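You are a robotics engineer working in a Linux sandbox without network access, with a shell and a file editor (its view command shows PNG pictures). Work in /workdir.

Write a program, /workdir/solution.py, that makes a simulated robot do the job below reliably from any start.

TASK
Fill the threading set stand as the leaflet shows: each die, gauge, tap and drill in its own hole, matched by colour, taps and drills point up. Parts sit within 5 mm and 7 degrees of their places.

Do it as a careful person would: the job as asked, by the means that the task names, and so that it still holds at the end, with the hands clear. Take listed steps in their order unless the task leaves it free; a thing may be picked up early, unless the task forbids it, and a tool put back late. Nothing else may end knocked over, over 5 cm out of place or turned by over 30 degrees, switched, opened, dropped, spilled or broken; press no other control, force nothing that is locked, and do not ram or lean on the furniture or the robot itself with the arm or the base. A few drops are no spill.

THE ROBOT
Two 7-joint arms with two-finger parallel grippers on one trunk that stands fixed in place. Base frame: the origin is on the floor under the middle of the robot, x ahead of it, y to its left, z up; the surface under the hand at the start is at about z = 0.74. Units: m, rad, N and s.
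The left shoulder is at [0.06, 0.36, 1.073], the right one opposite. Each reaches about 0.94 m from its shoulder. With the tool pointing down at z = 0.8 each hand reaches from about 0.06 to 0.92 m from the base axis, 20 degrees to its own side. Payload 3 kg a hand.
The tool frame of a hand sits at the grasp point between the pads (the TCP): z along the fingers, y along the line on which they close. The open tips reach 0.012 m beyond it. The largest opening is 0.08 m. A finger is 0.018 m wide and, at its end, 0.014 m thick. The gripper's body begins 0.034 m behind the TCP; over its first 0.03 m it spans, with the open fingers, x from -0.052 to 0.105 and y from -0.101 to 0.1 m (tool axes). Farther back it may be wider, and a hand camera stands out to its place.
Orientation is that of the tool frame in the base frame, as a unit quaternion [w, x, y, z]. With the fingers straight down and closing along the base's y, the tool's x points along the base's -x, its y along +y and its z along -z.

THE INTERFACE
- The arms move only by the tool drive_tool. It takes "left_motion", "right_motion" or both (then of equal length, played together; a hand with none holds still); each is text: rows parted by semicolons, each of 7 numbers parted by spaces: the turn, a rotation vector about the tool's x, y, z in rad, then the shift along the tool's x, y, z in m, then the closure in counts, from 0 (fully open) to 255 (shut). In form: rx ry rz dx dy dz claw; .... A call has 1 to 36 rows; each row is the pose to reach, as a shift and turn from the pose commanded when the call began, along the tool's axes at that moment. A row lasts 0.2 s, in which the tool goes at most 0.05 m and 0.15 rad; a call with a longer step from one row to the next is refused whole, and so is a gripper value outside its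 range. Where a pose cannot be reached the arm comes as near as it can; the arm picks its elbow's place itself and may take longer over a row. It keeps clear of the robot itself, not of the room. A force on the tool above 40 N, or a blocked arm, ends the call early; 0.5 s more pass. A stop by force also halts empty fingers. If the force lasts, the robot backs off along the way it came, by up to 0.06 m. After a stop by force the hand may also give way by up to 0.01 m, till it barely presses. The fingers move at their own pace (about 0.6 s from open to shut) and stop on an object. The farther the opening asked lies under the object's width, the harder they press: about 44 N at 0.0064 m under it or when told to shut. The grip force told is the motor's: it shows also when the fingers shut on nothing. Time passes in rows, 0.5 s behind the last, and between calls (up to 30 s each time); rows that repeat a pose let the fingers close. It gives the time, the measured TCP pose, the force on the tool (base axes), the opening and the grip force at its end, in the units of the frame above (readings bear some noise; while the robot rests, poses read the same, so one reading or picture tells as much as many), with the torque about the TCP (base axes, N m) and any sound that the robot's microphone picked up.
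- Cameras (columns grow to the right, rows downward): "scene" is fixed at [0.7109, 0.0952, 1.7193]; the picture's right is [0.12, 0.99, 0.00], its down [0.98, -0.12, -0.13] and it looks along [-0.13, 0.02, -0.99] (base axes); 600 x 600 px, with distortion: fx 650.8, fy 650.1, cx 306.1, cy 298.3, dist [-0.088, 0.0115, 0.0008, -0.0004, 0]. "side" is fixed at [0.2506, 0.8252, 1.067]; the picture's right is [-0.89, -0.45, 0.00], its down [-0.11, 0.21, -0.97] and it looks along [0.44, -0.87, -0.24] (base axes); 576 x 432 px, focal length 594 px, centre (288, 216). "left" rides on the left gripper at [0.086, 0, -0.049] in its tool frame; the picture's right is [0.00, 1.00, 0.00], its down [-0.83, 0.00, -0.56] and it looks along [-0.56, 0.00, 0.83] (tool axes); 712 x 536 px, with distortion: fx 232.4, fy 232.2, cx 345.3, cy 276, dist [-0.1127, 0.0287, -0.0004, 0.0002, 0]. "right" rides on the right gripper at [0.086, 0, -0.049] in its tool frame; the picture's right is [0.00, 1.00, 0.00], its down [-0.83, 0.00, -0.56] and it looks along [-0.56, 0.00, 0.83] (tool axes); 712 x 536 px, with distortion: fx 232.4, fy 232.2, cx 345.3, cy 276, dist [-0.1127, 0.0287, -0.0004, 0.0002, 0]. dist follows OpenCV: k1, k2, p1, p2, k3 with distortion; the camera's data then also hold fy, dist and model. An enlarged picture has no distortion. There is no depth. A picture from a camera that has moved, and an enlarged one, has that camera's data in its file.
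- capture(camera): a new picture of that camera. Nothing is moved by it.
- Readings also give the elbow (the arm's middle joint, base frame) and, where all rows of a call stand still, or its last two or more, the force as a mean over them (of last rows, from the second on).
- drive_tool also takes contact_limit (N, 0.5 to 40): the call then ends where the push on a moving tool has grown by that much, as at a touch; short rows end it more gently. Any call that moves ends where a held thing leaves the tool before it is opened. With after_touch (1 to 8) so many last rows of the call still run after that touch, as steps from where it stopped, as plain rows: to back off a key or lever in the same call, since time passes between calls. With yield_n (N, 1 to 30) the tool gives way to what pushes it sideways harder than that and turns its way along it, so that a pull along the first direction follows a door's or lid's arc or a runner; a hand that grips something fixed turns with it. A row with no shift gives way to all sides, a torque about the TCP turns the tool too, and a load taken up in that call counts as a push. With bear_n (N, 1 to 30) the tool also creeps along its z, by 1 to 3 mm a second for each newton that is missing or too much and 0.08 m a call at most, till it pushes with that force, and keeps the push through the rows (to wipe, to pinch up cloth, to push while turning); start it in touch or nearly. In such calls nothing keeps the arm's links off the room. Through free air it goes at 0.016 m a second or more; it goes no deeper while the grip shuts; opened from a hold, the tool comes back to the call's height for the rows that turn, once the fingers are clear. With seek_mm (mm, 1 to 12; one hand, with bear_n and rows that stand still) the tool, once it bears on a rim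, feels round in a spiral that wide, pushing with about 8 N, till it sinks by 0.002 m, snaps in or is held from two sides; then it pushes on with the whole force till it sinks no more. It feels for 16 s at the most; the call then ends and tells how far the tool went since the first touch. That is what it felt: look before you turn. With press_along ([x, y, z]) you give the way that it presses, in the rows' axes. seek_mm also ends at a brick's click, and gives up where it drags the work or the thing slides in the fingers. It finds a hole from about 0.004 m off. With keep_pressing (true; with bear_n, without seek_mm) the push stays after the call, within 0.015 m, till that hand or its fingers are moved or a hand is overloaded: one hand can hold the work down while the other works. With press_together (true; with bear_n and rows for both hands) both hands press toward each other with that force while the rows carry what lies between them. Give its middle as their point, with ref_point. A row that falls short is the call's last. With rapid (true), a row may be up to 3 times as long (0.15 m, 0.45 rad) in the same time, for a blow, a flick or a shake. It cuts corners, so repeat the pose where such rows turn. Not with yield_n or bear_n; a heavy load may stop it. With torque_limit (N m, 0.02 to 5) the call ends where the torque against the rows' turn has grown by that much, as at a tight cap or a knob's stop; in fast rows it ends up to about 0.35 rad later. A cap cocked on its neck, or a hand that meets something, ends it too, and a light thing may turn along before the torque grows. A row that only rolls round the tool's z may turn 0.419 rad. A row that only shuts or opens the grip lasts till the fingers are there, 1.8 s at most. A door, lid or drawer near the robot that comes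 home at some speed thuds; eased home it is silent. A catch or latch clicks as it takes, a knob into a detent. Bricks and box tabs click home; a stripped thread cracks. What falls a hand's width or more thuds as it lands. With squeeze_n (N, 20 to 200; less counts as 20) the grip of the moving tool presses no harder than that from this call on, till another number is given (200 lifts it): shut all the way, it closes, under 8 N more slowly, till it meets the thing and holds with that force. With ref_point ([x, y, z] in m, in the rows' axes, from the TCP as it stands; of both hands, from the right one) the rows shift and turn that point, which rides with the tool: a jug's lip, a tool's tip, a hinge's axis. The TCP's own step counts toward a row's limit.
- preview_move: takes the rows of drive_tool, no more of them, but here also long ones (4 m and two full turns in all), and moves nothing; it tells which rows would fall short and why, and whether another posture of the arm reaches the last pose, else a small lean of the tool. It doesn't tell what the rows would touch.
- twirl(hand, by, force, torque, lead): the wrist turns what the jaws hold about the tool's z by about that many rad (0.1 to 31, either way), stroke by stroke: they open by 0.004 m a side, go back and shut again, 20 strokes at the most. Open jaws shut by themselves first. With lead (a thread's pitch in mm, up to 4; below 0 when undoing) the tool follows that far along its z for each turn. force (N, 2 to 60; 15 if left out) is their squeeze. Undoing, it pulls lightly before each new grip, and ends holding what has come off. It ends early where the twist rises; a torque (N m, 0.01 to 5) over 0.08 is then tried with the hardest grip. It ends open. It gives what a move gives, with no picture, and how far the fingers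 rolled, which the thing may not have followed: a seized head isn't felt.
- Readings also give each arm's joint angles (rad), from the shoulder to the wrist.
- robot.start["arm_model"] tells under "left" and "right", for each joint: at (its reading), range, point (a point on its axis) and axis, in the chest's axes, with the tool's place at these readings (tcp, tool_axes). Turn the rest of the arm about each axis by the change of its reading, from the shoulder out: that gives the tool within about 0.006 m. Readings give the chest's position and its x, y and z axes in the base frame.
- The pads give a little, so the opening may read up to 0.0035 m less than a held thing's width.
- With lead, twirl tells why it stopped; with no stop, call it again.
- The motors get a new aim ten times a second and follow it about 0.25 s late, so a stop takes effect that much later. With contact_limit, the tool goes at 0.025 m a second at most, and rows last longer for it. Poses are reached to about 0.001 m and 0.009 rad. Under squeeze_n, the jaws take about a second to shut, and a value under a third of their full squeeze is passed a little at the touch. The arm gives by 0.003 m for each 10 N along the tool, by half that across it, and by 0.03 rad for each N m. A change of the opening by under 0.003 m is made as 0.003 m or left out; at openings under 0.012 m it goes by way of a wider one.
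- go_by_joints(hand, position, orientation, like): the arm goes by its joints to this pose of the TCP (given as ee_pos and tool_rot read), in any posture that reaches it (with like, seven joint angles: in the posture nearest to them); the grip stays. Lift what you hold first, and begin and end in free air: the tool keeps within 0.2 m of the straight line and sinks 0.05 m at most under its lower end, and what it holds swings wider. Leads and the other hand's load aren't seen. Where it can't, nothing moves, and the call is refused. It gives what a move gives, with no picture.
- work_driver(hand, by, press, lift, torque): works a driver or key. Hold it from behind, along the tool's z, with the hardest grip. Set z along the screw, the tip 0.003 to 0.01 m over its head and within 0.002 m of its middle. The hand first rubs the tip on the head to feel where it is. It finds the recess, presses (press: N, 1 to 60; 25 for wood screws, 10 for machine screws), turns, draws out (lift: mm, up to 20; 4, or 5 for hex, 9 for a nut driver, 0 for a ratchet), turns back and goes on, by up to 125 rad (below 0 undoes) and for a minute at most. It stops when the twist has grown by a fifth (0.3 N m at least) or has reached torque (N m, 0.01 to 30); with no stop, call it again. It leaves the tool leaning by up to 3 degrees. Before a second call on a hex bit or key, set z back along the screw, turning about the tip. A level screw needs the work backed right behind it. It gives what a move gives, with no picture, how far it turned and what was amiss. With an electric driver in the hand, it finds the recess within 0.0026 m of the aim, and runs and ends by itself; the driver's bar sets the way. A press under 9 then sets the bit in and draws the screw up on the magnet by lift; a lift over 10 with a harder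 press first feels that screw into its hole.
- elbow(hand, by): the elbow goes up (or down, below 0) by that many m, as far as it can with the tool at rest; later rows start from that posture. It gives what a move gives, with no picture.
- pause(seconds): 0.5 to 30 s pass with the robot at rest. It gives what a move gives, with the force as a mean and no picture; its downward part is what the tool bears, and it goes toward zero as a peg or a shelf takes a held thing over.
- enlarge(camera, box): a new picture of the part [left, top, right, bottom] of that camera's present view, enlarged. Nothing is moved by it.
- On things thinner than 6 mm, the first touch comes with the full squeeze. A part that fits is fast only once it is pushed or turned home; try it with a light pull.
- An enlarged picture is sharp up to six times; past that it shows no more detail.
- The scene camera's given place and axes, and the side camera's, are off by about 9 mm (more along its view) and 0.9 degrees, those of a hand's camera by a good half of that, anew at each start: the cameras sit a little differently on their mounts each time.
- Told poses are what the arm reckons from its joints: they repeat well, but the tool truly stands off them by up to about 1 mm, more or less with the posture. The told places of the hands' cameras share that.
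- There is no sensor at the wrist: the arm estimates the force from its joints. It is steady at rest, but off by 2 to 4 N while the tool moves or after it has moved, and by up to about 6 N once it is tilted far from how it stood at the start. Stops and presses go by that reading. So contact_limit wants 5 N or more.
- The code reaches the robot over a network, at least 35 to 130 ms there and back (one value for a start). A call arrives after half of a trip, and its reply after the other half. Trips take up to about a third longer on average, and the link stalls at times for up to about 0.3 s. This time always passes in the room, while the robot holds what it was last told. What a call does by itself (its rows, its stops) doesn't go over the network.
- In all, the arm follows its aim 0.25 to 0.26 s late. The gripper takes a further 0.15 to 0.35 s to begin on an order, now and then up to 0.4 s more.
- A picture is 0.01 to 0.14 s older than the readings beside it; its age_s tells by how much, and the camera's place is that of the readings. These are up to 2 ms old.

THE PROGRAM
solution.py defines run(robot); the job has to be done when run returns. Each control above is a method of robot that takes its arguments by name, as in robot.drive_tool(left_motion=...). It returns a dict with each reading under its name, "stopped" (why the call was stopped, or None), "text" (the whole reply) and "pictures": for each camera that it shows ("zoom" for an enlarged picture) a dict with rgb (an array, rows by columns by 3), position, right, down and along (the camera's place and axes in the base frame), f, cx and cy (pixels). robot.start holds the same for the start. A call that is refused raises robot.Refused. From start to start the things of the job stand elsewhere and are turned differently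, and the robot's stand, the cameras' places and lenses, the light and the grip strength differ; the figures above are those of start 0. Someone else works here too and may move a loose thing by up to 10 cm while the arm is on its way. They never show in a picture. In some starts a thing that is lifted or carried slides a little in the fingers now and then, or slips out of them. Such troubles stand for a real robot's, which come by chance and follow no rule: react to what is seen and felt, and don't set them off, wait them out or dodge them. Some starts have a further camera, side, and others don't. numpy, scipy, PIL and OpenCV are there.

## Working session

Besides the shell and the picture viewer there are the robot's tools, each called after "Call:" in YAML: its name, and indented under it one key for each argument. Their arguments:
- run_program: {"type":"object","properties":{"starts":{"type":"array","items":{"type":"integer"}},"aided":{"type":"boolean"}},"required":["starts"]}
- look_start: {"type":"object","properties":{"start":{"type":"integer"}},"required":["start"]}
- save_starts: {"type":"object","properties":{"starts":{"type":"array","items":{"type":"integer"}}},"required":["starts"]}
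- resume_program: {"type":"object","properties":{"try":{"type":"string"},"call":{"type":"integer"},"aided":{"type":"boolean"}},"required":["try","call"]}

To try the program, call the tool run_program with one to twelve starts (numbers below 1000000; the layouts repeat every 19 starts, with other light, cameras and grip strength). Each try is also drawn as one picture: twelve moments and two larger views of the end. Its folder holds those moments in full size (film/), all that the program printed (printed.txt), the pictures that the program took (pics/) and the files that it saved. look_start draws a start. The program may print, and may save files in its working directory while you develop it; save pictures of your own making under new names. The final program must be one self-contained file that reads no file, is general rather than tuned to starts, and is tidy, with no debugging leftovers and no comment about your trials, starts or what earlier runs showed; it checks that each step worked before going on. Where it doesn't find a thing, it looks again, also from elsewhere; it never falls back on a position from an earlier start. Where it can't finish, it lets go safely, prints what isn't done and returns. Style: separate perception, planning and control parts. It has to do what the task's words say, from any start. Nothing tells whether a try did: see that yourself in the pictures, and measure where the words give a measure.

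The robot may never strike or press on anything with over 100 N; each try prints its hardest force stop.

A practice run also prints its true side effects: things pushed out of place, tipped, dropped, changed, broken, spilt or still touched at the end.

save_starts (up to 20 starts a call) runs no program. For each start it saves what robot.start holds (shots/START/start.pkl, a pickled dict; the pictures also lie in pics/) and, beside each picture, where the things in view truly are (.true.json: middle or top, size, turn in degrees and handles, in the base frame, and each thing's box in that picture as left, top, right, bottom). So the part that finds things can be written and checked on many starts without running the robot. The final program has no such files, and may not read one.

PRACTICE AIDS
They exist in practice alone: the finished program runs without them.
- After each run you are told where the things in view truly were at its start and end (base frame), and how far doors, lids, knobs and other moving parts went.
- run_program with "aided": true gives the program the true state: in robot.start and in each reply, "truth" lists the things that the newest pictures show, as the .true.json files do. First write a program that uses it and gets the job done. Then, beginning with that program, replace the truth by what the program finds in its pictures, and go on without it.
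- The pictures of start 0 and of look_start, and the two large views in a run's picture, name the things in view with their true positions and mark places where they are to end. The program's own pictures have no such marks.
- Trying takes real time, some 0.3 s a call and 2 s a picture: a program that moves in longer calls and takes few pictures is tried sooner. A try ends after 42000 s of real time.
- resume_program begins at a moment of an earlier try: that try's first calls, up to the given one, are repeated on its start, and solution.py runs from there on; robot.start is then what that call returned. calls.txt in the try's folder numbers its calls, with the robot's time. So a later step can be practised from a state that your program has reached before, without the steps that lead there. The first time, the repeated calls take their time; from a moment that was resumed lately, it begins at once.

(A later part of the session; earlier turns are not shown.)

```bash
cd /workdir; cat src/4_plan.py
```

```text
# ======================================================================================================
# Planning
# ======================================================================================================

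SIDE = dict(left=1, right=-1)
SHOULDER = {hand: np.array([0.06, 0.36 * side, 1.073]) for hand, side in SIDE.items()}
POINTING_DOWN = np.diag([-1.0, 1.0, -1.0])


def tool_pose(position, yaw=0.0, tilt=0.0):
    """The fingers point down and close level. At yaw zero the camera is on the robot's side; tilt raises it."""
    return Pose(about_up(yaw) @ POINTING_DOWN @ turn([0, tilt, 0]), position)


def bearing(hand, position):
    reach = position - SHOULDER[hand]
    return np.arctan2(reach[..., 1], reach[..., 0])


def wrist_roll(hand, tool):
    """The tool's yaw as the wrist has to make it, counted from the middle of the wrist's range."""
    yaw = np.arctan2(-tool.R[0, 1], tool.R[1, 1])
    return wrap(yaw - bearing(hand, tool.p) + SIDE[hand] * np.pi / 4)


def way_between(hand, begin, end, stride, swing=0.13):
    """Poses along the straight line, turning the way round that the wrist's range allows."""
    spin = wrist_roll(hand, end) - wrist_roll(hand, begin) + bearing(hand, end.p) - bearing(hand, begin.p)
    rest = Rotation.from_matrix(begin.R.T @ about_up(-spin) @ end.R).as_rotvec()
    count = max(np.linalg.norm(end.p - begin.p) / stride, np.hypot(spin, np.linalg.norm(rest)) / swing)
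    fractions = np.linspace(0, 1, max(int(np.ceil(count)), 1) + 1)[1:]
    return [Pose(about_up(spin * t) @ begin.R @ turn(rest * t), begin.p + t * (end.p - begin.p)) for t in fractions]


def hand_points(opening):
    """Points on the hand's underside in the tool frame, and which of them are on the fingers."""
    pad = opening / MM / 2
    finger = np.concatenate([grid([-x, 0, x], np.linspace(pad + inner, pad + outer, 3), [z]) for x, inner, outer, z in
                             ((7, 0, 14, 12), (9, 0, 15, 10), (10, 0, 18, -6), (12, 4, 23, -15), (13, 8, 27, -23))])
    across_hand, across_camera = np.linspace(-101, 101, 25), [-15, -5, 5, 15]
    circle = np.array([[np.cos(a), np.sin(a), 0] for a in np.radians(np.arange(0, 360, 10))])
    body = [grid([-14, -5, 5, 14], across_hand, [-34]), grid([-23, 23], across_hand, [-46, -100]),
            grid([-52, -42, -32], across_camera, [-44]), grid([-52], across_camera, [-62, -81])]
    body += [grid([x], across_camera, [z]) for x, z in ((87, -45), (93, -52), (99, -60), (105, -67), (78, -51), (69, -58),
                                                        (60, -66), (50, -72), (40, -80), (95, -74), (86, -80))]
    body += [circle * radius + UP * z for radius, z in ((38, -98), (50, -100), (62, -112), (62, -150), (62, -200))]
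    points = np.concatenate([finger, finger * [1, -1, 1]] + body) * MM
    return points, np.arange(len(points)) < 2 * len(finger)


class Bench:
    """What is known of the table: the stand, the leaflet, the racks, other clutter and where each part is."""

    def __init__(self, stand, leaflet):
        self.stand, self.leaflet = stand, leaflet
        self.clutter = self.racks = np.zeros(MAP_POINTS.shape[:2], bool)
        self.parts, self.slots = {}, []

    def seat(self, part, hole_of=None):
        """The part as it stands in its own hole, or in that of another."""
        owner = hole_of or part
        foot = self.stand(owner.hole) + UP * (STAND_Z - RING_Z - owner.hole_depth)
        return Sighting(Pose(p=foot), STAND_Z)

    def seated(self, part):
        seen = self.parts.get(part)
        if seen is None:
            return False
        off = seen.pose.p - self.seat(part).pose.p
        return np.hypot(*off[:2]) < 3 * MM and abs(off[2]) < 2 * MM and seen.pose.axis[2] > np.cos(np.radians(5))

    def obstacles(self, without=None, parts=None):
        return Obstacles(self, without, self.parts if parts is None else parts)


class Obstacles:
    """Height maps of everything but one part: a tight one that must be kept, and two roomier ones that should be."""

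    def __init__(self, bench, without, parts):
        known = np.clip(TABLE_Z + LEAFLET_SLOPE * bench.leaflet.inverse()(MAP_POINTS)[..., 0], TABLE_Z, LEAFLET_TOP)
        known = np.maximum(known, np.maximum(bench.racks * RACK_Z, covered_by_stand(bench.stand) * STAND_Z))
        known = known.astype(np.float32)
        clutter = bench.clutter & (cv2.dilate(bench.racks.astype(np.uint8), disc(22 * MM)) == 0)
        clutter = (clutter & ~covered_by_stand(bench.stand, 20 * MM)).astype(np.uint8)
        for part, seen in parts.items():
            points, radii = part.spine(seen.pose)
            rise = np.sqrt(max(1 - seen.pose.axis[2] ** 2, 0))
            for point, radius in zip(points, radii):
                i, j = cell_of(point)
                if part is without:
                    cv2.circle(clutter, (int(j), int(i)), int((radius + 28 * MM) / CELL), 0, -1)
                    continue
                shape = disc(radius)
                reach = len(shape) // 2
                patch = known[max(i - reach, 0):i + reach + 1, max(j - reach, 0):j + reach + 1]
                if patch.shape == shape.shape:
                    np.maximum(patch, shape * np.float32(point[2] + radius * rise), out=patch)
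        self.tight = cv2.dilate(np.maximum(known, clutter * np.float32(TABLE_Z + 30 * MM)), disc(4 * MM))
        doubtful = np.maximum(known, clutter * np.float32(TABLE_Z + 70 * MM))
        self.roomy = [cv2.dilate(doubtful, disc(margin)) for margin in (10 * MM, 20 * MM)]


def wrist_centres(hand, R, p):
    """Where the wrist is when the arm stretches towards these tool poses."""
    z = R[..., 2]
    flange = p - 0.207 * z
    back = SHOULDER[hand] - flange
    return flange + 0.088 * unit(back - np.sum(back * z, -1, keepdims=True) * z)


def stretch(hand, R, p):
    """How far the wrist is short of the arm's full reach."""
    return 0.7194 - np.linalg.norm(wrist_centres(hand, R, p) - SHOULDER[hand], axis=-1)


def stacked(poses):
    return np.array([pose.R for pose in poses]), np.array([pose.p for pose in poses])


def in_room(hand, R, p, points):
    """Points of the tool frame at each pose, followed by a few under the wrist."""
    under = np.array([[0, 0, -70], [50, 0, -50], [-50, 0, -50], [0, 50, -50], [0, -50, -50]]) * MM
    return np.concatenate([points @ R.transpose(0, 2, 1) + p[:, None], wrist_centres(hand, R, p)[:, None] + under], 1)


def pose_costs(hand, R, p, opening, obstacles):
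    """How awkward each tool pose is for reach, wrist and room; infinite where it cannot be had."""
    spare = np.minimum(stretch(hand, R, p), stretch(hand, R, p + UP * 0.08))
    roll = np.abs(wrap(np.arctan2(-R[:, 0, 1], R[:, 1, 1]) - bearing(hand, p) + SIDE[hand] * np.pi / 4))
    cost = np.full(len(p), np.inf)
    good = (spare > 10 * MM) & (spare < 0.46) & (roll < 2.65) & (R[:, 2, 2] < -0.5)
    if good.any():
        points, fingers = hand_points(opening)
        points = in_room(hand, R[good], p[good], points)
        fingers = np.r_[fingers, np.zeros(points.shape[1] - len(fingers), bool)]
        cells, z = cell_of(points), points[..., 2]
        clear = np.all(z - obstacles.tight[cells] > np.where(fingers, 0.5 * MM, 3 * MM), 1)
        crowding = sum(weight * ramp(z - roomy[cells], np.where(fingers, 0, 10 * MM), -5 * MM).max(1)
                       for weight, roomy in zip((2.0, 0.7), obstacles.roomy))
        awkward = (2 * ramp(spare[good], 50 * MM, 10 * MM) ** 2 + ramp(roll[good], 2.2, 2.65) + 0.08 * roll[good]
                   + 0.5 * ramp(-SIDE[hand] * p[good, 1], 0.0, 0.25))
        cost[good] = np.where(clear, crowding + awkward, np.inf)
    return cost


def spun(pose, centre, angles):
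    """The pose turned about the vertical through centre by each angle, as stacked rotations and origins."""
    turns = turn(np.outer(angles, UP))
    return turns @ pose.R, turns @ (pose.p - centre) + centre


SPINS = np.radians(np.arange(0, 360, 5))


def opening_for(part):
    return 2 * float(part.radius_at(part.length)) + 11 * MM


def tip_drop(tilt):
    """How far the fingers' lowest corner lies under the TCP."""
    return max(12 * np.cos(tilt) + 7 * abs(np.sin(tilt)), 10 * np.cos(tilt) + 9 * abs(np.sin(tilt))) * MM


def grasps(part, seen):
    """Families of grasps as (extra cost, tool poses); within a family the part sits alike in the hand."""
    families = []
    if seen.upright:
        spins = np.radians(np.arange(0, 360, 60)) if part.kind == "gauge" else SPINS
        lean = 0 if part.kind != "die" else part.foot_radius * np.sqrt(1 - seen.pose.axis[2] ** 2)
        for tilt in np.radians([0, 10, 20, 30, 40, 50, -10, -20, -30, -40]):
            if part.kind == "die":
                heights = [(max(0.3 * part.length - 6 * MM * abs(tilt), 2 * MM, lean / 2) + tip_drop(tilt), 0)] * int(abs(tilt) < 0.6)
            else:
                heights = [(part.length - 20 * MM, 0), (part.length - 11 * MM, 0.5)]
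            for height, extra in heights:
                local = tool_pose(UP * height, 0, tilt)
                families.append((extra + abs(tilt) * (2.5 if tilt > 0 else 3.5),
                                 [seen.pose @ Pose(about_up(spin)) @ local for spin in spins]))
        return families
    heading = np.arctan2(seen.pose.axis[1], seen.pose.axis[0])
    options = [(heading + flip, 0.0, share * part.length, abs(share - 0.55))
               for flip in (0, np.pi) for share in (0.55, 0.4, 0.7, 0.25, 0.85)]
    options += [(heading, np.radians(tilt), max(part.length - back, part.length / 2), abs(tilt - 45) / 20)
                for tilt in (45, 38, 30) for back in (16 * MM, 26 * MM)]
    for yaw, tilt, height, extra in options:
        on_axis = seen.pose(UP * height)
        radius = float(part.radius_at(height)) * (0.866 if part.kind == "gauge" else 1)
        rise = max(tip_drop(tilt) - radius + 1.3 * MM, 0)
        families.append((1 + extra, [tool_pose(on_axis + UP * rise, yaw, tilt)]))
    return families


class Goal:
    """Where a part is to be put: in a hole of the stand (hole_of tells whose) or on the bare table."""

    def __init__(self, place, hole_of=None):
        self.place, self.hole_of = place, hole_of

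    def tools(self, part, held):
        """Tool poses that put the part there, given its pose in the tool frame; stacked."""
        target = self.place.pose
        if not self.place.upright:
            return stacked([target @ Pose(about_up(spin)) @ held.inverse() for spin in [self.level_spin(held)]])
        tool = target @ held.inverse()
        if part.kind == "die":
            lowest = tool(hand_points(0.03)[0])[:, 2].min()
            tool = tool.shifted(UP * np.clip(self.place.floor + MM - lowest, 0, 16 * MM))
        return spun(tool, target.p, SPINS)

    def level_spin(self, held):
        """The spin about its axis that leaves the hand above a lying part."""
        back = self.place.pose.R.T @ UP
        fingers = -held.R[2]
        return np.arctan2(back[1], back[0]) - np.arctan2(fingers[1], fingers[0])


class Leg:
    """One pick and put by one hand."""

    def __init__(self, cost, hand, pick, put, goal):
        self.cost, self.hand, self.pick, self.put, self.goal = cost, hand, pick, put, goal


def legs(part, seen, goal, obstacles):
    """The ways to bring a part from where it is to the goal in one go, best first."""
    found = []
    for extra, picks in grasps(part, seen):
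        R, p = stacked(picks)
        for hand in HANDS:
            pick_costs = pose_costs(hand, R, p, opening_for(part), obstacles)
            if not np.isfinite(pick_costs.min()):
                continue
            put_R, put_p = goal.tools(part, picks[pick_costs.argmin()].inverse() @ seen.pose)
            put_costs = pose_costs(hand, put_R, put_p, opening_for(part) - 3 * MM, obstacles)
            if np.isfinite(put_costs.min()):
                put = Pose(put_R[put_costs.argmin()], put_p[put_costs.argmin()])
                found.append(Leg(extra + pick_costs.min() + put_costs.min(), hand, picks[pick_costs.argmin()], put, goal))
    return sorted(found, key=lambda leg: leg.cost)


def clear_spot(bench, obstacles, hand):
    """The roomiest place on the bare table within easy reach of both hands, rather on this hand's side."""
    room = cv2.distanceTransform((obstacles.roomy[0] <= TABLE_Z + MM).astype(np.uint8), cv2.DIST_L2, 5) * CELL
    far = np.linalg.norm(MAP_POINTS - [0.48, 0.1 * SIDE[hand], TABLE_Z], axis=-1)
    return MAP_POINTS.reshape(-1, 3)[np.argmax(np.minimum(room, 0.13) - 0.4 * far)]


def stopovers(bench, part, seen, obstacles, parts):
    """Places to set a part down on the way: upright ones, and for a lying part also lying ones."""
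    spot = clear_spot(bench, obstacles, "left" if seen.pose.p[1] > 0 else "right")
    taken = [other.pose.p for other in parts.values()]
    upright = [Goal(bench.seat(part, other), other) for other in PARTS
               if part.kind != "die" and other is not part and other.kind != "die"
               and 0 <= other.foot_radius - part.foot_radius < 2.7 * MM
               and all(np.linalg.norm((bench.stand(other.hole) - foot)[:2]) > 8 * MM for foot in taken)]
    if part.kind == "die" or part.foot_radius > 0.07 * part.length:
        upright.append(Goal(Sighting(Pose(p=spot), TABLE_Z)))
    radius = float(part.head_radius)
    lying = [Goal(Sighting(lying_pose(about_up(angle)[:, 0], spot + UP * radius, 0.7 * part.length), 0.0))
             for angle in np.radians(np.arange(0, 360, 45)) if not seen.upright]
    return upright, lying


def plan(bench, part, parts=None, stopover=True):
    """First legs of the ways to get a part into its hole, best first, each with the cost of the whole way."""
    parts = bench.parts if parts is None else parts
    seen, obstacles = parts[part], bench.obstacles(part, parts)
    home = Goal(bench.seat(part), part)
    direct = legs(part, seen, home, obstacles)
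    if not stopover or direct and direct[0].cost < 6:
        return direct
    upright, lying = stopovers(bench, part, seen, obstacles, parts)

    def by_way_of(start, onward):
        found = []
        for goal, rest in onward:
            for leg in legs(part, start, goal, obstacles)[:3]:
                leg.cost += rest + 4
                found.append(leg)
        return found

    def with_cost(goals, ways):
        costs = [min([leg.cost for leg in ways(goal.place)], default=np.inf) for goal in goals]
        return sorted([entry for entry in zip(goals, costs) if np.isfinite(entry[1])], key=lambda entry: entry[1])

    upright = with_cost(upright, lambda place: legs(part, place, home, obstacles))
    lying = with_cost(lying, lambda place: legs(part, place, home, obstacles) + by_way_of(place, upright[:3]))
    return sorted(direct + by_way_of(seen, upright + lying), key=lambda leg: leg.cost)


def best_order(bench, parts):
    """The order in which these parts stand least in each other's way."""
    costs = {}

    def cost(part, before):
        if (part, before) not in costs:
            places = {**bench.parts, **{other: bench.seat(other) for other in before}}
            costs[part, before] = min([leg.cost for leg in plan(bench, part, places, stopover=False)], default=12)
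        return costs[part, before]

    return list(min(itertools.permutations(parts),
                    key=lambda order: sum(cost(part, frozenset(order[:k])) for k, part in enumerate(order))))


def route(hand, begin, end, opening, obstacles, load=(), lowest=0.0):
    """Waypoints up, across at the lowest level with room to spare, and down; load is points carried by the tool."""
    points = np.r_[hand_points(opening)[0], np.reshape(load, (-1, 3))]
    halfway = way_between(hand, begin, end, np.linalg.norm(end.p - begin.p) / 1.9 + 1e-9, 9)[0]
    options = []
    for pull in (0.0, 0.05, 0.1, 0.2):
        corners = [begin] + [halfway.shifted([-pull, 0, 0])] * (pull > 0) + [end]
        R, p = stacked([begin] + [pose for a, b in zip(corners, corners[1:]) for pose in way_between(hand, a, b, 8 * MM, 0.07)])
        swept = in_room(hand, R, p, points)
        z = max((obstacles.roomy[0][cell_of(swept)] - swept[..., 2] + p[:, 2:]).max() + 12 * MM, lowest)
        short = max(5 * MM - stretch(hand, R, np.c_[p[:, :2], np.maximum(p[:, 2], z)]).min(), 0)
        options.append((z + 0.4 * pull + 20 * short, [pose.shifted(UP * max(z - pose.p[2], 0)) for pose in corners]))
    return min(options, key=lambda option: option[0])[1] + [end]


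def viewpoints(hand, stand):
    """Four poses from which a hand's camera sees the stand and its own side of it in different directions."""
    side = SIDE[hand]
    return [within_reach(hand, [stand.p[0] + ahead, stand.p[1] + side * aside, z], side * yaw, tilt)
            for yaw, tilt, ahead, aside, z in ((-1.2, 0, -0.05, 0.22, 1.0), (-0.3, -0.3, -0.15, 0.14, 0.98),
                                               (0, 0.5, 0, 0.1, 1.0), (1.0, 0, -0.1, -0.03, 1.0))]


def viewpoints_over(hand, point):
    """Three poses from which a hand's camera sees a point on the table closely."""
    poses = []
    for yaw in SIDE[hand] * np.array([-1.3, -0.2, 0.9]):
        back = about_up(yaw) @ [-0.07, 0, 0]
        poses.append(within_reach(hand, [point[0] + back[0], point[1] + back[1], 0.96], yaw, 0))
    return poses


def within_reach(hand, position, yaw, tilt):
    """The tool pose, drawn in towards the shoulder as far as easy reach needs."""
    out = (position - SHOULDER[hand]) * [1, 1, 0]
    return tool_pose(position - unit(out) * max(np.linalg.norm(out) - 0.78 + 0.2 * max(tilt, 0), 0), yaw, tilt)
```

```bash
cd /workdir; cat src/5_control.py; cat dev/build.sh dev/hook.py dev/devtools.py dev/dv.py
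```

```text
# ======================================================================================================
# Control
# ======================================================================================================

def claw_for(width):
    return int(np.clip(round(255 * (1 - width / 0.08)), 0, 255))


class Camera:
    """Takes pictures with one of the robot's cameras, corrected by what has been learnt of its mount and colours."""

    def __init__(self, robot, name):
        self.robot, self.name = robot, name
        self.error, self.cast = Pose(), np.zeros(3)

    def view(self, picture):
        return View(picture, self.error, self.cast)

    def whole(self):
        return self.view(self.robot.capture(camera=self.name)["pictures"][self.name])

    def enlarged(self, middle, half):
        box = [int(round(v)) for v in np.r_[middle - half, middle + half]]
        return self.view(self.robot.enlarge(camera=self.name, box=box)["pictures"]["zoom"])

    def close(self, whole, points):
        """An enlarged picture of the points, or the whole picture where they do not show or fill most of it."""
        pixels = whole.project(points)
        pixels = pixels[whole.inside(pixels, border=-60)]
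        if not len(pixels):
            return whole
        low, high = pixels.min(0), pixels.max(0)
        half = whole.size / 2 * max(np.max((high - low) / whole.size), 1 / 6)
        if half[0] > 0.45 * whole.size[0]:
            return whole
        return self.enlarged(np.clip((low + high) / 2, half, whole.size - half), half)

    def tiles(self, whole, points, zoom=2.5):
        """Enlarged pictures that between them show nearly all of the points."""
        pixels = whole.project(points)
        pixels = pixels[whole.inside(pixels)]
        half = whole.size / zoom / 2
        middles = grid(*[np.linspace(h, size - h, 13) for h, size in zip(half, whole.size)])
        covers = np.all(np.abs(pixels - middles[:, None]) < 0.92 * half, -1)
        views = []
        while covers.sum(1).max() > 0.03 * len(pixels):
            best = covers.sum(1).argmax()
            views.append(self.enlarged(middles[best], half))
            covers = covers[:, ~covers[best]]
        return views


class Arm:
    """One arm with its gripper and camera. It keeps track of the commanded pose, from which rows count."""

    def __init__(self, robot, hand):
        self.robot, self.hand, self.camera = robot, hand, Camera(robot, hand)
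        self.reading = robot.start
        self.aim = self.measured
        self.claw = claw_for(self.opening)

    @property
    def measured(self):
        w, x, y, z = self.reading[self.hand + "_tool_rot"]
        return Pose(Rotation.from_quat([x, y, z, w]).as_matrix(), self.reading[self.hand + "_ee_pos"])

    @property
    def opening(self):
        return self.reading[self.hand + "_opening"]

    @property
    def force(self):
        return np.array(self.reading[self.hand + "_wrist_force"], float)

    def _rows(self, poses):
        back = self.aim.inverse()
        steps = [back @ pose for pose in poses]
        numbers = [np.r_[Rotation.from_matrix(step.R).as_rotvec(), step.p] for step in steps]
        return {self.hand + "_motion": ";".join(" ".join(f"{v:.6f}" for v in row) + f" {self.claw}" for row in numbers)}

    def _drive(self, poses, **options):
        """Run rows through the poses; true if the tool got to the last one."""
        for first in range(0, len(poses), 36):
            chunk = poses[first:first + 36]
            begin = self.aim
            self.reading = self.robot.drive_tool(**self._rows(chunk), **options)
            self.aim = chunk[-1]
            if "row's line" in (self.reading["stopped"] or ""):
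                line = unit(self.aim.p - begin.p)
                self.aim = begin.shifted(line * ((self.measured.p - begin.p) @ line))
            elif self.reading["stopped"]:
                log("stopped", self.reading["stopped"])  # DEV
                self.aim = self.measured
            miss = self.aim.step_to(self.measured)
            astray = np.linalg.norm(miss[:3]) > 3 * MM or np.linalg.norm(miss[3:]) > 0.025
            if astray:
                log("astray", self.hand, miss * 1000, self.reading["stopped"])  # DEV
                self.aim = self.measured
            if self.reading["stopped"] or astray:
                return False
        return True

    def go(self, *waypoints, stride=40 * MM):
        """Move through the waypoints, slowing at each so that it is met closely; true if the tool got there."""
        poses, begin = [], self.aim
        for end in waypoints:
            way = [begin] + way_between(self.hand, begin, end, stride)
            last = way[-2].step_to(end)
            size = max(np.linalg.norm(last[:3]) / (4 * MM), np.linalg.norm(last[3:]) / 0.025)
            if size > 0.01:
                poses += way[1:-1] + [end.nudged(-last / max(size, 1))] * int(size > 1.5) + [end]
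                begin = end
        return self._drive(poses + [begin])

    def swing_to(self, pose, like):
        """Go by the joints, through free air, into the posture nearest to these joint angles."""
        x, y, z, w = Rotation.from_matrix(pose.R).as_quat()
        try:
            self.reading = self.robot.go_by_joints(hand=self.hand, position=pose.p.tolist(), orientation=[w, x, y, z], like=like)
        except self.robot.Refused:
            return False
        self.aim = self.measured
        return not self.reading["stopped"]

    def feel(self, by, limit=7.0):
        """Shift gently until something is touched; gives how far the tool went."""
        begin = self.aim
        self._drive(way_between(self.hand, begin, begin.shifted(by), 4 * MM), contact_limit=limit)
        return np.linalg.norm(self.aim.p - begin.p)

    def seek(self, width):
        """Bear down and feel round for a hole."""
        self.reading = self.robot.drive_tool(**self._rows([self.aim] * 2), bear_n=8, seek_mm=width / MM,
                                             press_along=(self.aim.R.T @ -UP).tolist())
        self.aim = self.measured

    def set_opening(self, width):
        self.claw = claw_for(width)
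        self._drive([self.aim])

    def can_follow(self, *waypoints):
        poses, begin = [], self.aim
        for end in waypoints:
            poses += way_between(self.hand, begin, end, 0.3, 0.9)
            begin = end
        try:
            return "fall short" not in self.robot.preview_move(**self._rows(poses))["text"]
        except self.robot.Refused:
            return False
#!/bin/bash
cd /workdir; (cat src/[0-9]*.py; echo; echo "from devtools import log, dump") > dev/sol.py
cat > solution.py <<'END'
import sys; sys.path.insert(0, '/workdir/dev')
import sol, hook, devtools
def run(robot):
    devtools.REC[0] = hook.Rec(robot)
    sol.run(devtools.REC[0])
END
"""Records every call of a run (development only)."""
import pickle, time, numpy as np, cv2
class Rec:
    def __init__(s, robot):
        s._r = robot; s.start = robot.start; s.Refused = robot.Refused; s.log = open('log.pkl', 'wb'); s.n = 0; s.truth = robot.start.get('truth')
        s.txt = open('replies.txt', 'w'); s.ids = {}
        pickle.dump(('start', {}, {k: v for k, v in robot.start.items() if k != 'pictures'}), s.log)
    def __getattr__(s, name):
        f = getattr(s._r, name)
        def call(**kw):
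            try: r = f(**kw)
            except s.Refused as e:
                s.n += 1; pickle.dump((name, kw, {'refused': str(e)}), s.log); s.txt.write(f"{s.n} {name} REFUSED {e}\n"); raise
            s.n += 1
            if r.get('truth'): s.truth = r['truth']
            lean = dict(r); lean['pictures'] = {}
            for k, p in r.get('pictures', {}).items():
                s.ids[id(p)] = s.n
                lean['pictures'][k] = {**p, 'rgb': None, 'jpg': cv2.imencode('.jpg', p['rgb'], [cv2.IMWRITE_JPEG_QUALITY, 97, cv2.IMWRITE_JPEG_SAMPLING_FACTOR, cv2.IMWRITE_JPEG_SAMPLING_FACTOR_444])[1]}
            pickle.dump((name, kw, lean), s.log); s.log.flush()
            h = 'left' if 'left_motion' in kw else 'right'
            more = f"{r['time_s']} {r[h+'_ee_pos']} {r[h+'_wrist_force']} {r[h+'_opening']} {r['stopped'] or ''}" if name == 'drive_tool' else r.get('text', '')[:200]
            sound = [l for l in r.get('text', '').split('\n') if 'sound' in l or 'heard' in l]
            s.txt.write(f"{s.n} {name} { {k: (v if len(str(v)) < 40 else str(v).count(';') + 1) for k, v in kw.items()} } {more!r} {sound or ''}\n"); s.txt.flush()
            return r
        return call
def load(path):
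    out = []
    with open(path + '/log.pkl', 'rb') as f:
        while True:
            try: out.append(pickle.load(f))
            except (EOFError, pickle.UnpicklingError): return out
def picture(L, n):
    p = dict(next(iter(L[n][2]['pictures'].values()))); p['rgb'] = cv2.imdecode(p['jpg'], 1); return p
"""log() and dump() for development runs."""
import time, pickle, numpy as np, os
np.set_printoptions(precision=2, suppress=True, linewidth=200)
T0=time.time(); REC=[None]; F={}
def log(*a):
    if REC[0] is None: return print(*a)
    if 'log' not in F: F['log']=open('dev.txt','w')
    print('[%d %ds]'%(REC[0].n, time.time()-T0),*a,file=F['log'],flush=True)
def dump(tag,part,pose,floor,views,stand=None):
    if REC[0] is None: return
    if 'dump' not in F: F['dump']=open('dump.pkl','wb')
    ids=[REC[0].ids.get(id(v.picture)) for v in views]
    pickle.dump(dict(n=REC[0].n,tag=tag,part=part.name,pose=(pose.R,pose.p),floor=floor,ids=ids,cams=[(v.pose.R,v.pose.p,v.cast) for v in views],stand=stand and (stand.R,stand.p)),F['dump']); F['dump'].flush()
"""View dumps: dv.py RUN n1 n2 ..."""
import sys,pickle,hook
from sol import *
from mont import mont
np.set_printoptions(precision=2, suppress=True, linewidth=200)
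BY={p.name:p for p in PARTS}
def dumps(run):
    out=[]
    with open(f'/workdir/runs/{run}/dump.pkl','rb') as f:
        while True:
            try: out.append(pickle.load(f))
            except EOFError: return out
def vws(L,d):
    out=[]
    for n,(R,p,cast) in zip(d['ids'],d['cams']):
        v=View(hook.picture(L,n),None,cast); v.pose=Pose(R,p); out.append(v)
    return out
def draw(v,part,pose,floor=0,img=None,stand=None):
    img=v.rgb[:,:,::-1].copy() if img is None else img
    f,o=in_sight(v,part,pose,floor); px,n,_=across(v,pose,o)
    for p,k in zip(px,o[3]): cv2.circle(img,tuple(np.int32(np.clip(p,-999,9999)*16)),12,(255,0,255) if k==PAINT else (255,255,0),-1,cv2.LINE_AA,4)
    if stand:
        a=np.radians(np.arange(0,360,10)); c=np.c_[np.cos(a),np.sin(a),0*a]
        for q in PARTS:
            for p in v.project(stand(q.hole+q.ring_radius*c)): cv2.circle(img,tuple(np.int32(np.clip(p,-999,9999)*16)),10,(0,0,0),-1,cv2.LINE_AA,4)
    return img
if __name__=='__main__':
    run=sys.argv[1]; L=hook.load('/workdir/runs/'+run); ims=[]; labs=[]
    for d in dumps(run):
        if d['n'] in map(int,sys.argv[2:]):
            V=vws(L,d)
            for v in V[-2:] if d['tag']=='work' else V:
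                ims.append(draw(v,BY[d['part']],Pose(*d['pose']),d['floor'],stand=d['stand'] and Pose(*d['stand']))); labs.append(f"{d['n']} {d['tag']}")
    mont(ims,'/workdir/v/a.png',3 if len(ims)>4 else 2,640 if len(ims)>4 else None,labs)
```

```bash
cd /workdir; cat src/6_task.py
```

```text
# ======================================================================================================
# Task
# ======================================================================================================

PARKED = {hand: tool_pose([0.35, 0.55 * side, 1.08]) for hand, side in SIDE.items()}
PARKED_JOINTS = {hand: [-0.2, -0.69, -0.34, 2.65, -0.23, 1.16, -0.37] for hand in HANDS}
FREE_Z = 0.96  # an empty hand clears every part from here up
TRIES_PER_PART = 7


class Trouble(Exception):
    """A step did not work, so what is where has to be looked at again."""


def around(points, margin):
    """The corners of a box round the points."""
    points = np.reshape(points, (-1, 3))
    return (points[:, None] + grid(*[[-margin, margin]] * 3)).reshape(-1, 3)


def stand_corners(stand):
    return stand(grid([-1, 1], [-1, 1], [0]) * np.r_[STAND_HALF, 0])


class Lookout:
    """Finds out what is where, with the scene camera and with both hands' cameras."""

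    def __init__(self, robot, arms):
        self.arms, self.scene = arms, Camera(robot, "scene")
        self.bench, self.refuted = None, []

    def park(self, arm):
        parked = PARKED[arm.hand]
        if np.linalg.norm(arm.aim.p - parked.p) < 5 * MM:
            return
        arm.go(arm.aim.shifted(UP * max(FREE_Z - arm.aim.p[2], 0)))
        if not arm.go(parked):
            arm.swing_to(parked, PARKED_JOINTS[arm.hand])

    def take_turn(self, hand):
        """The arm that is to work, with the other one out of its way."""
        self.park(self.arms[HANDS[1 - HANDS.index(hand)]])
        return self.arms[hand]

    def visit(self, hand, poses):
        """Bring a hand to each of the poses, high over the table, and yield its whole view there."""
        arm = self.take_turn(hand)
        arm.set_opening(0.08)
        for pose in poses:
            arm.go(arm.aim.shifted(UP * max(FREE_Z - arm.aim.p[2], 0)), pose)
            yield arm.camera.whole()

    def stand_in(self, camera, whole, near=None):
        """The stand's pose and the enlarged view that shows it, or None."""
        if near is None:
            rough, score = search_stand(whole, (0.65, 0), (0.3, 0.4), np.radians(np.arange(0, 360, 2)))
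        else:
            rough, score = search_stand(whole, near.p[:2], (0.05, 0.05), near.yaw + np.radians(np.arange(-5, 5.1, 1)))
        view = camera.close(whole, around(stand_corners(rough), 10 * MM))
        stand, rings = fit_stand([view], rough, shift=0.02)
        log("stand_in", camera.name, round(float(score), 2), rings)  # DEV
        return (stand, view) if rings >= 7 else None

    def rough_stand(self):
        """The stand from above or, failing that, from the hands."""
        for arm in self.arms.values():
            self.park(arm)
        found = self.stand_in(self.scene, self.scene.whole())
        for hand in HANDS:
            if not found:
                poses = viewpoints(hand, Pose(p=[0.65, 0, RING_Z]))
                found = next(filter(None, (self.stand_in(self.arms[hand].camera, whole) for whole in self.visit(hand, poses))), None)
        if not found:
            raise Trouble("the stand was not found")
        return level(found[0])

    def table_points(self, stand, leaflet):
        points = grid(np.arange(-0.28, 0.4, 0.02), np.arange(-0.38, 0.39, 0.02), [0]) + stand.p
        return points[leaflet.inverse()(points)[:, 0] < 0]

    def survey(self):
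        """Calibrate the cameras on the stand, then map the table and find every part."""
        stand = self.rough_stand()
        overview = self.scene.whole()
        from_above = self.stand_in(self.scene, overview, stand)
        if from_above:
            self.scene.cast = colour_cast(from_above[1], from_above[0])
        points = self.table_points(stand, find_leaflet(overview, stand).shifted([0.02, 0, 0]))
        pictures = {self.scene: [view.picture for view in self.scene.tiles(overview, points, zoom=3.0)]}
        stands = []
        for hand in HANDS:
            camera, sightings = self.arms[hand].camera, []
            pictures[camera] = []
            for whole in self.visit(hand, viewpoints(hand, stand)):
                found = self.stand_in(camera, whole, stand)
                if found:
                    pose, view = found
                    sightings.append((view.told, view.pose.inverse() @ pose))
                    camera.cast = colour_cast(view, pose)
                near = np.linalg.norm(points - whole.pose.p, axis=1) < 0.48
                pictures[camera] += [view.picture for view in camera.tiles(whole, points[near])]
            if len(sightings) >= 3:
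                camera.error, pose, worst = calibrate_mount(sightings, stand)
                log("mount", hand, Pose().step_to(camera.error) * 1000, worst, pose.p * 1000, pose.yaw)  # DEV
                stands.append(pose)
        if not stands:
            raise Trouble("the hands' cameras did not find the stand")
        stand = level(stands[0].nudged(stands[0].step_to(stands[-1]) / 2))
        if from_above:
            seen, view = from_above
            self.scene.error = view.told.inverse() @ stand @ seen.inverse() @ view.pose
        overview = self.scene.view(overview.picture)
        before, self.bench = self.bench, Bench(stand, find_leaflet(overview, stand))
        self.bench.clutter = map_clutter(overview, stand)
        self.find_parts([camera.view(picture) for camera in pictures for picture in pictures[camera]], before)

    def find_parts(self, views, before):
        """Search the views; look more closely where a part is doubtful, and all over while one is missing."""
        bench = self.bench
        known = before.parts if before else {}
        expected = {part: [bench.seat(part)] * bool(before) + [known[part]] * (part in known) if part in known
                    else [bench.seat(part)] * bool(before) for part in PARTS}
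        low, high = bench.stand.p[:2] - [0.45, 0.55], bench.stand.p[:2] + [0.4, 0.55]
        sure = {}
        for attempt in range(3):
            search = Search(views, low, high, bench.stand, bench.leaflet, sure, self.refuted)
            bench.parts = search.find(expected, anywhere=True)
            log("found", " ".join("%.2f" % bench.parts[p].score if p in bench.parts else "-" for p in PARTS))  # DEV
            sure = {part: seen for part, seen in bench.parts.items() if seen.score >= Search.SURE}
            doubtful = {part: seen for part, seen in bench.parts.items() if part not in sure}
            if len(sure) == len(PARTS) or attempt == 2 or attempt == 1 and len(bench.parts) == len(PARTS):
                break
            places = [seen.pose.p for seen in doubtful.values()]
            expected.update({part: expected[part] + [seen] for part, seen in doubtful.items()})
            if len(bench.parts) < len(PARTS):
                places += [bench.stand.p + [x, y, 0] for x, y in grid([-0.2, 0.12] if attempt == 0 else [-0.33, -0.05, 0.2], [-0.28, 0, 0.28])]
            views = views + self.close_views(places)
        slots = [seen.pose.p for seen in bench.parts.values() if seen.floor == RACK_Z]
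        bench.slots = slots + [slot for slot in (before.slots if before else [])]
        bench.racks = map_racks(bench.slots)

    def close_views(self, places):
        views = []
        for hand in HANDS:
            camera, done = self.arms[hand].camera, []
            for place in places:
                if (place[1] > 0) == (hand == "left") and all(np.linalg.norm((place - other)[:2]) > 0.06 for other in done):
                    done.append(place)
                    box = around([place[0], place[1], RACK_Z], 0.09) * [1, 1, 0] + UP * RACK_Z
                    views += [camera.close(whole, box) for whole in self.visit(hand, viewpoints_over(hand, place))]
        return views


class Job:
    """Moves the parts one by one, checking each step."""

    def __init__(self, robot):
        self.arms = {hand: Arm(robot, hand) for hand in HANDS}
        self.lookout = Lookout(robot, self.arms)
        self.tries = dict.fromkeys(PARTS, 0)

    @property
    def bench(self):
        return self.lookout.bench

    def fill_stand(self):
        self.lookout.survey()
        for last in range(len(KINDS)):
            order = []
            while waiting := [part for part in PARTS if part.kind in KINDS[:last + 1] and part in self.bench.parts
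                              and not self.bench.seated(part) and self.tries[part] < TRIES_PER_PART]:
                waiting = [part for part in waiting if part.kind == waiting[0].kind]
                order = [part for part in order if part in waiting] or best_order(self.bench, waiting)
                self.tries[order[0]] += 1
                try:
                    self.move(order[0])
                except Trouble as trouble:
                    print(f"{order[0].name}: {trouble}")
                    order = []
                    self.lookout.survey()

    def move(self, part):
        """Bring a part into its hole, or one leg nearer to it."""
        arm, leg = self.approach(part)
        held = self.pick(arm, part, leg)
        self.put(arm, part, held, leg)

    def hover_over(self, part, seen, tool):
        points, radii = part.spine(seen.pose)
        top = points[:, 2].max() + (0 if seen.upright else radii.max())
        return tool.shifted(UP * (max(top - tool.p[2], 0) + 40 * MM))

    def choose(self, part):
        """The best leg that the arm can follow from where it is, and the way to hover over its grasp."""
        obstacles = self.bench.obstacles()
        for leg in plan(self.bench, part)[:12]:
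            arm = self.arms[leg.hand]
            way = route(leg.hand, arm.aim, self.hover_over(part, self.bench.parts[part], leg.pick), 0.08, obstacles, lowest=0.9)
            if arm.can_follow(*way, leg.pick, leg.pick.shifted(UP * 0.05), leg.put.shifted(UP * 0.05), leg.put):
                log("leg", part.name, leg.hand, round(leg.cost, 1), "tilt", round(np.degrees(np.arcsin(leg.pick.R[2, 0]))), leg.goal.hole_of and leg.goal.hole_of.name)  # DEV
                return leg, way
            log("cannot follow", leg.hand, leg.cost)  # DEV
        raise Trouble("no way to take it and put it down was found")

    def look_at(self, arm, part, guess, sigma, half):
        whole = arm.camera.whole()
        view = arm.camera.close(whole, around(part.spine(guess.pose)[0][[0, -1]], part.head_radius + half))
        seen = refine([view], part, guess, sigma, half)
        dump("look", part, seen.pose, seen.floor, [view])  # DEV
        return seen

    def approach(self, part):
        """Hover over the part and look at it again, until it is where the grasp expects it."""
        for _ in range(4):
            leg, way = self.choose(part)
            arm = self.lookout.take_turn(leg.hand)
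            arm.claw = claw_for(opening_for(part))
            if not arm.go(*way):
                raise Trouble("the arm did not get over it")
            before = self.bench.parts[part]
            sigma = [2 * MM, 2 * MM, 0.2 * MM, 0.01, 0.01] if before.upright else [2 * MM] * 3 + [0.03, 0.03]
            seen = self.look_at(arm, part, before, sigma, 8 * MM)
            change = before.pose.step_to(seen.pose)
            log("hover", round(seen.score, 2), change * 1000)  # DEV
            if seen.score < Search.ENOUGH:
                self.lookout.refuted.append((part, before.pose(UP * part.paint_height)))
                raise Trouble("it is not where it was seen")
            self.bench.parts[part] = seen
            if np.linalg.norm(change[:3]) < 3 * MM and np.linalg.norm(change[3:]) < 0.08:
                leg.pick = seen.pose @ before.pose.inverse() @ leg.pick
                return arm, leg
        raise Trouble("it did not stay in one place")

    def holds(self, arm, part):
        widths = 2 * np.array([part.foot_radius, part.head_radius])
        return 0.6 * widths.min() - 2 * MM < arm.opening < 1.16 * widths.max() + MM

    def pick(self, arm, part, leg):
        """Take the part; gives its pose in the frame of the hand's camera."""
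        seen = self.bench.parts[part]
        hover = self.hover_over(part, seen, leg.pick).shifted(-UP * 5 * MM)
        arm.go(hover)
        depth = hover.p[2] - leg.pick.p[2]
        went = arm.feel(-UP * depth, limit=9)
        if went < depth - 2 * MM:
            log("blocked", went, depth, arm.force)  # DEV
            arm.go(hover)
            raise Trouble("the hand met something on its way down")
        arm.set_opening(0)
        log("closed", arm.opening, arm.force, leg.pick.step_to(arm.measured) * 1000)  # DEV
        if not self.holds(arm, part):
            arm.set_opening(opening_for(part))
            arm.go(hover)
            raise Trouble("the fingers did not close on it")
        whole = arm.camera.whole()
        prior = between_pads(seen.pose, arm.measured)
        view = arm.camera.close(whole, around(part.spine(prior)[0][[0, -1]], part.head_radius + 3 * MM))
        pose, score = fit_held([view], part, prior, arm.measured, seen.floor, slide=0.3 * MM)
        dump("grasp", part, pose, seen.floor, [view])  # DEV
        log("grasp", round(score, 2), Pose().step_to(prior.inverse() @ pose) * 1000)  # DEV
        return Held(arm, whole, pose)

    def look_at_work(self, arm, part, held, goal, slide):
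        """Where the held part's foot has to go and how it has to turn, as one picture shows both it and the hole."""
        whole = arm.camera.whole()
        prior = whole.pose @ held.in_camera
        views = [arm.camera.close(whole, around(part.spine(prior)[0][[0, -1]], part.head_radius + 8 * MM))]
        if part.kind != "die":
            views.append(arm.camera.close(whole, around([prior.p, prior(UP * 12 * MM), prior.p * [1, 1, 0] + UP * STAND_Z], part.ring_radius + 2 * MM)))
        pose, score = fit_held(views, part, prior, arm.measured, slide=slide)
        stand, rings = fit_stand([whole] + views, self.bench.stand, shift=1 * MM, lean=0.004)
        dump("work", part, pose, 0.0, [whole] + views, stand)  # DEV
        log("work", round(score, 2), "held", Pose().step_to(prior.inverse() @ pose) * 1000, rings, "stand", self.bench.stand.step_to(stand) * 1000)  # DEV
        held.update(arm, whole, pose)
        return pose, stand

    def put(self, arm, part, held, leg):
        bench, goal = self.bench, leg.goal
        origin = bench.parts.pop(part)
        obstacles = bench.obstacles()
        R, p = goal.tools(part, held.in_tool)
        costs = pose_costs(arm.hand, R, p, opening_for(part) - 3 * MM, obstacles)
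        costs = np.minimum(costs, 50) + 2 * np.linalg.norm(R - leg.put.R, axis=(1, 2))
        tool = Pose(R[costs.argmin()], p[costs.argmin()])
        foot = tool(held.in_tool.p)
        above = tool.shifted(UP * (goal.place.floor + 14 * MM - foot[2]))
        points, radii = part.spine(held.in_tool)
        load = (points[:, None] + radii[:, None, None] * np.r_[np.eye(3)[:2], -np.eye(3)[:2]] @ held.in_tool.R.T).reshape(-1, 3)
        arm.go(arm.aim.shifted(UP * (max(origin.floor - origin.pose.p[2], 0) + 8 * MM)), stride=12 * MM)
        if self.holds(arm, part):
            arm.go(*route(arm.hand, arm.aim, above, arm.opening, obstacles, load))
        if not self.holds(arm, part):
            raise Trouble("it slipped out of the fingers")
        for attempt in range(4):
            for gap, slide in ((4 * MM, 3 * MM), (2 * MM, 1 * MM), (4 * MM, 0.5 * MM), (2 * MM, 0.5 * MM), (4 * MM, 0.5 * MM)):
                pose, stand = self.look_at_work(arm, part, held, goal, slide)
                hole = stand(goal.hole_of.hole) + UP * (STAND_Z - RING_Z)
                lean = np.cross(pose.axis, stand.axis)
                off = hole - pose.p
                log("off", off * 1000, "lean", lean * 1000, "aim", arm.aim.step_to(arm.measured) * 1000)  # DEV
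                if np.hypot(*off[:2]) < 0.2 * MM and np.linalg.norm(lean) < 0.012 and -off[2] < 5 * MM:
                    break
                if np.linalg.norm(lean) < 0.01:
                    arm.go(arm.aim.shifted(off + UP * gap))
                else:
                    swung = Pose(turn(lean), hole + UP * gap) @ Pose(p=-pose.p)
                    arm.go(swung @ arm.measured)
            else:
                off = -UP * gap
            went = arm.feel(-UP * (-off[2] + 32 * MM))
            sunk = went + off[2]
            log("sunk", part.name, round(sunk * 1000, 2), arm.force, arm.aim.step_to(arm.measured) * 1000)  # DEV
            if sunk > (1.5 * MM if part.kind == "die" else 8 * MM):
                break
            self.look_at_work(arm, part, held, goal, 1 * MM)  # DEV
            arm.go(arm.aim.shifted(UP * 4 * MM))
        arm.set_opening(opening_for(part) - 3 * MM)
        seat = Sighting(Pose(p=hole - UP * goal.hole_of.hole_depth), STAND_Z)
        arm.go(self.hover_over(part, seat, arm.aim), stride=20 * MM)
        seen = self.look_at(arm, part, seat, [0.7 * MM, 0.7 * MM, 3 * MM, 0.03, 0.03], 3 * MM)
        log("placed", round(seen.score, 2), seat.pose.step_to(seen.pose) * 1000)  # DEV
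        bench.parts[part] = bench.seat(part, goal.hole_of)


class Held:
    """How a part sits in the hand."""

    def __init__(self, arm, view, pose):
        self.update(arm, view, pose)

    def update(self, arm, view, pose):
        self.in_camera, self.in_tool = view.pose.inverse() @ pose, arm.measured.inverse() @ pose


def run(robot):
    job = Job(robot)
    job.fill_stand()
    for arm in job.arms.values():
        job.lookout.park(arm)
```

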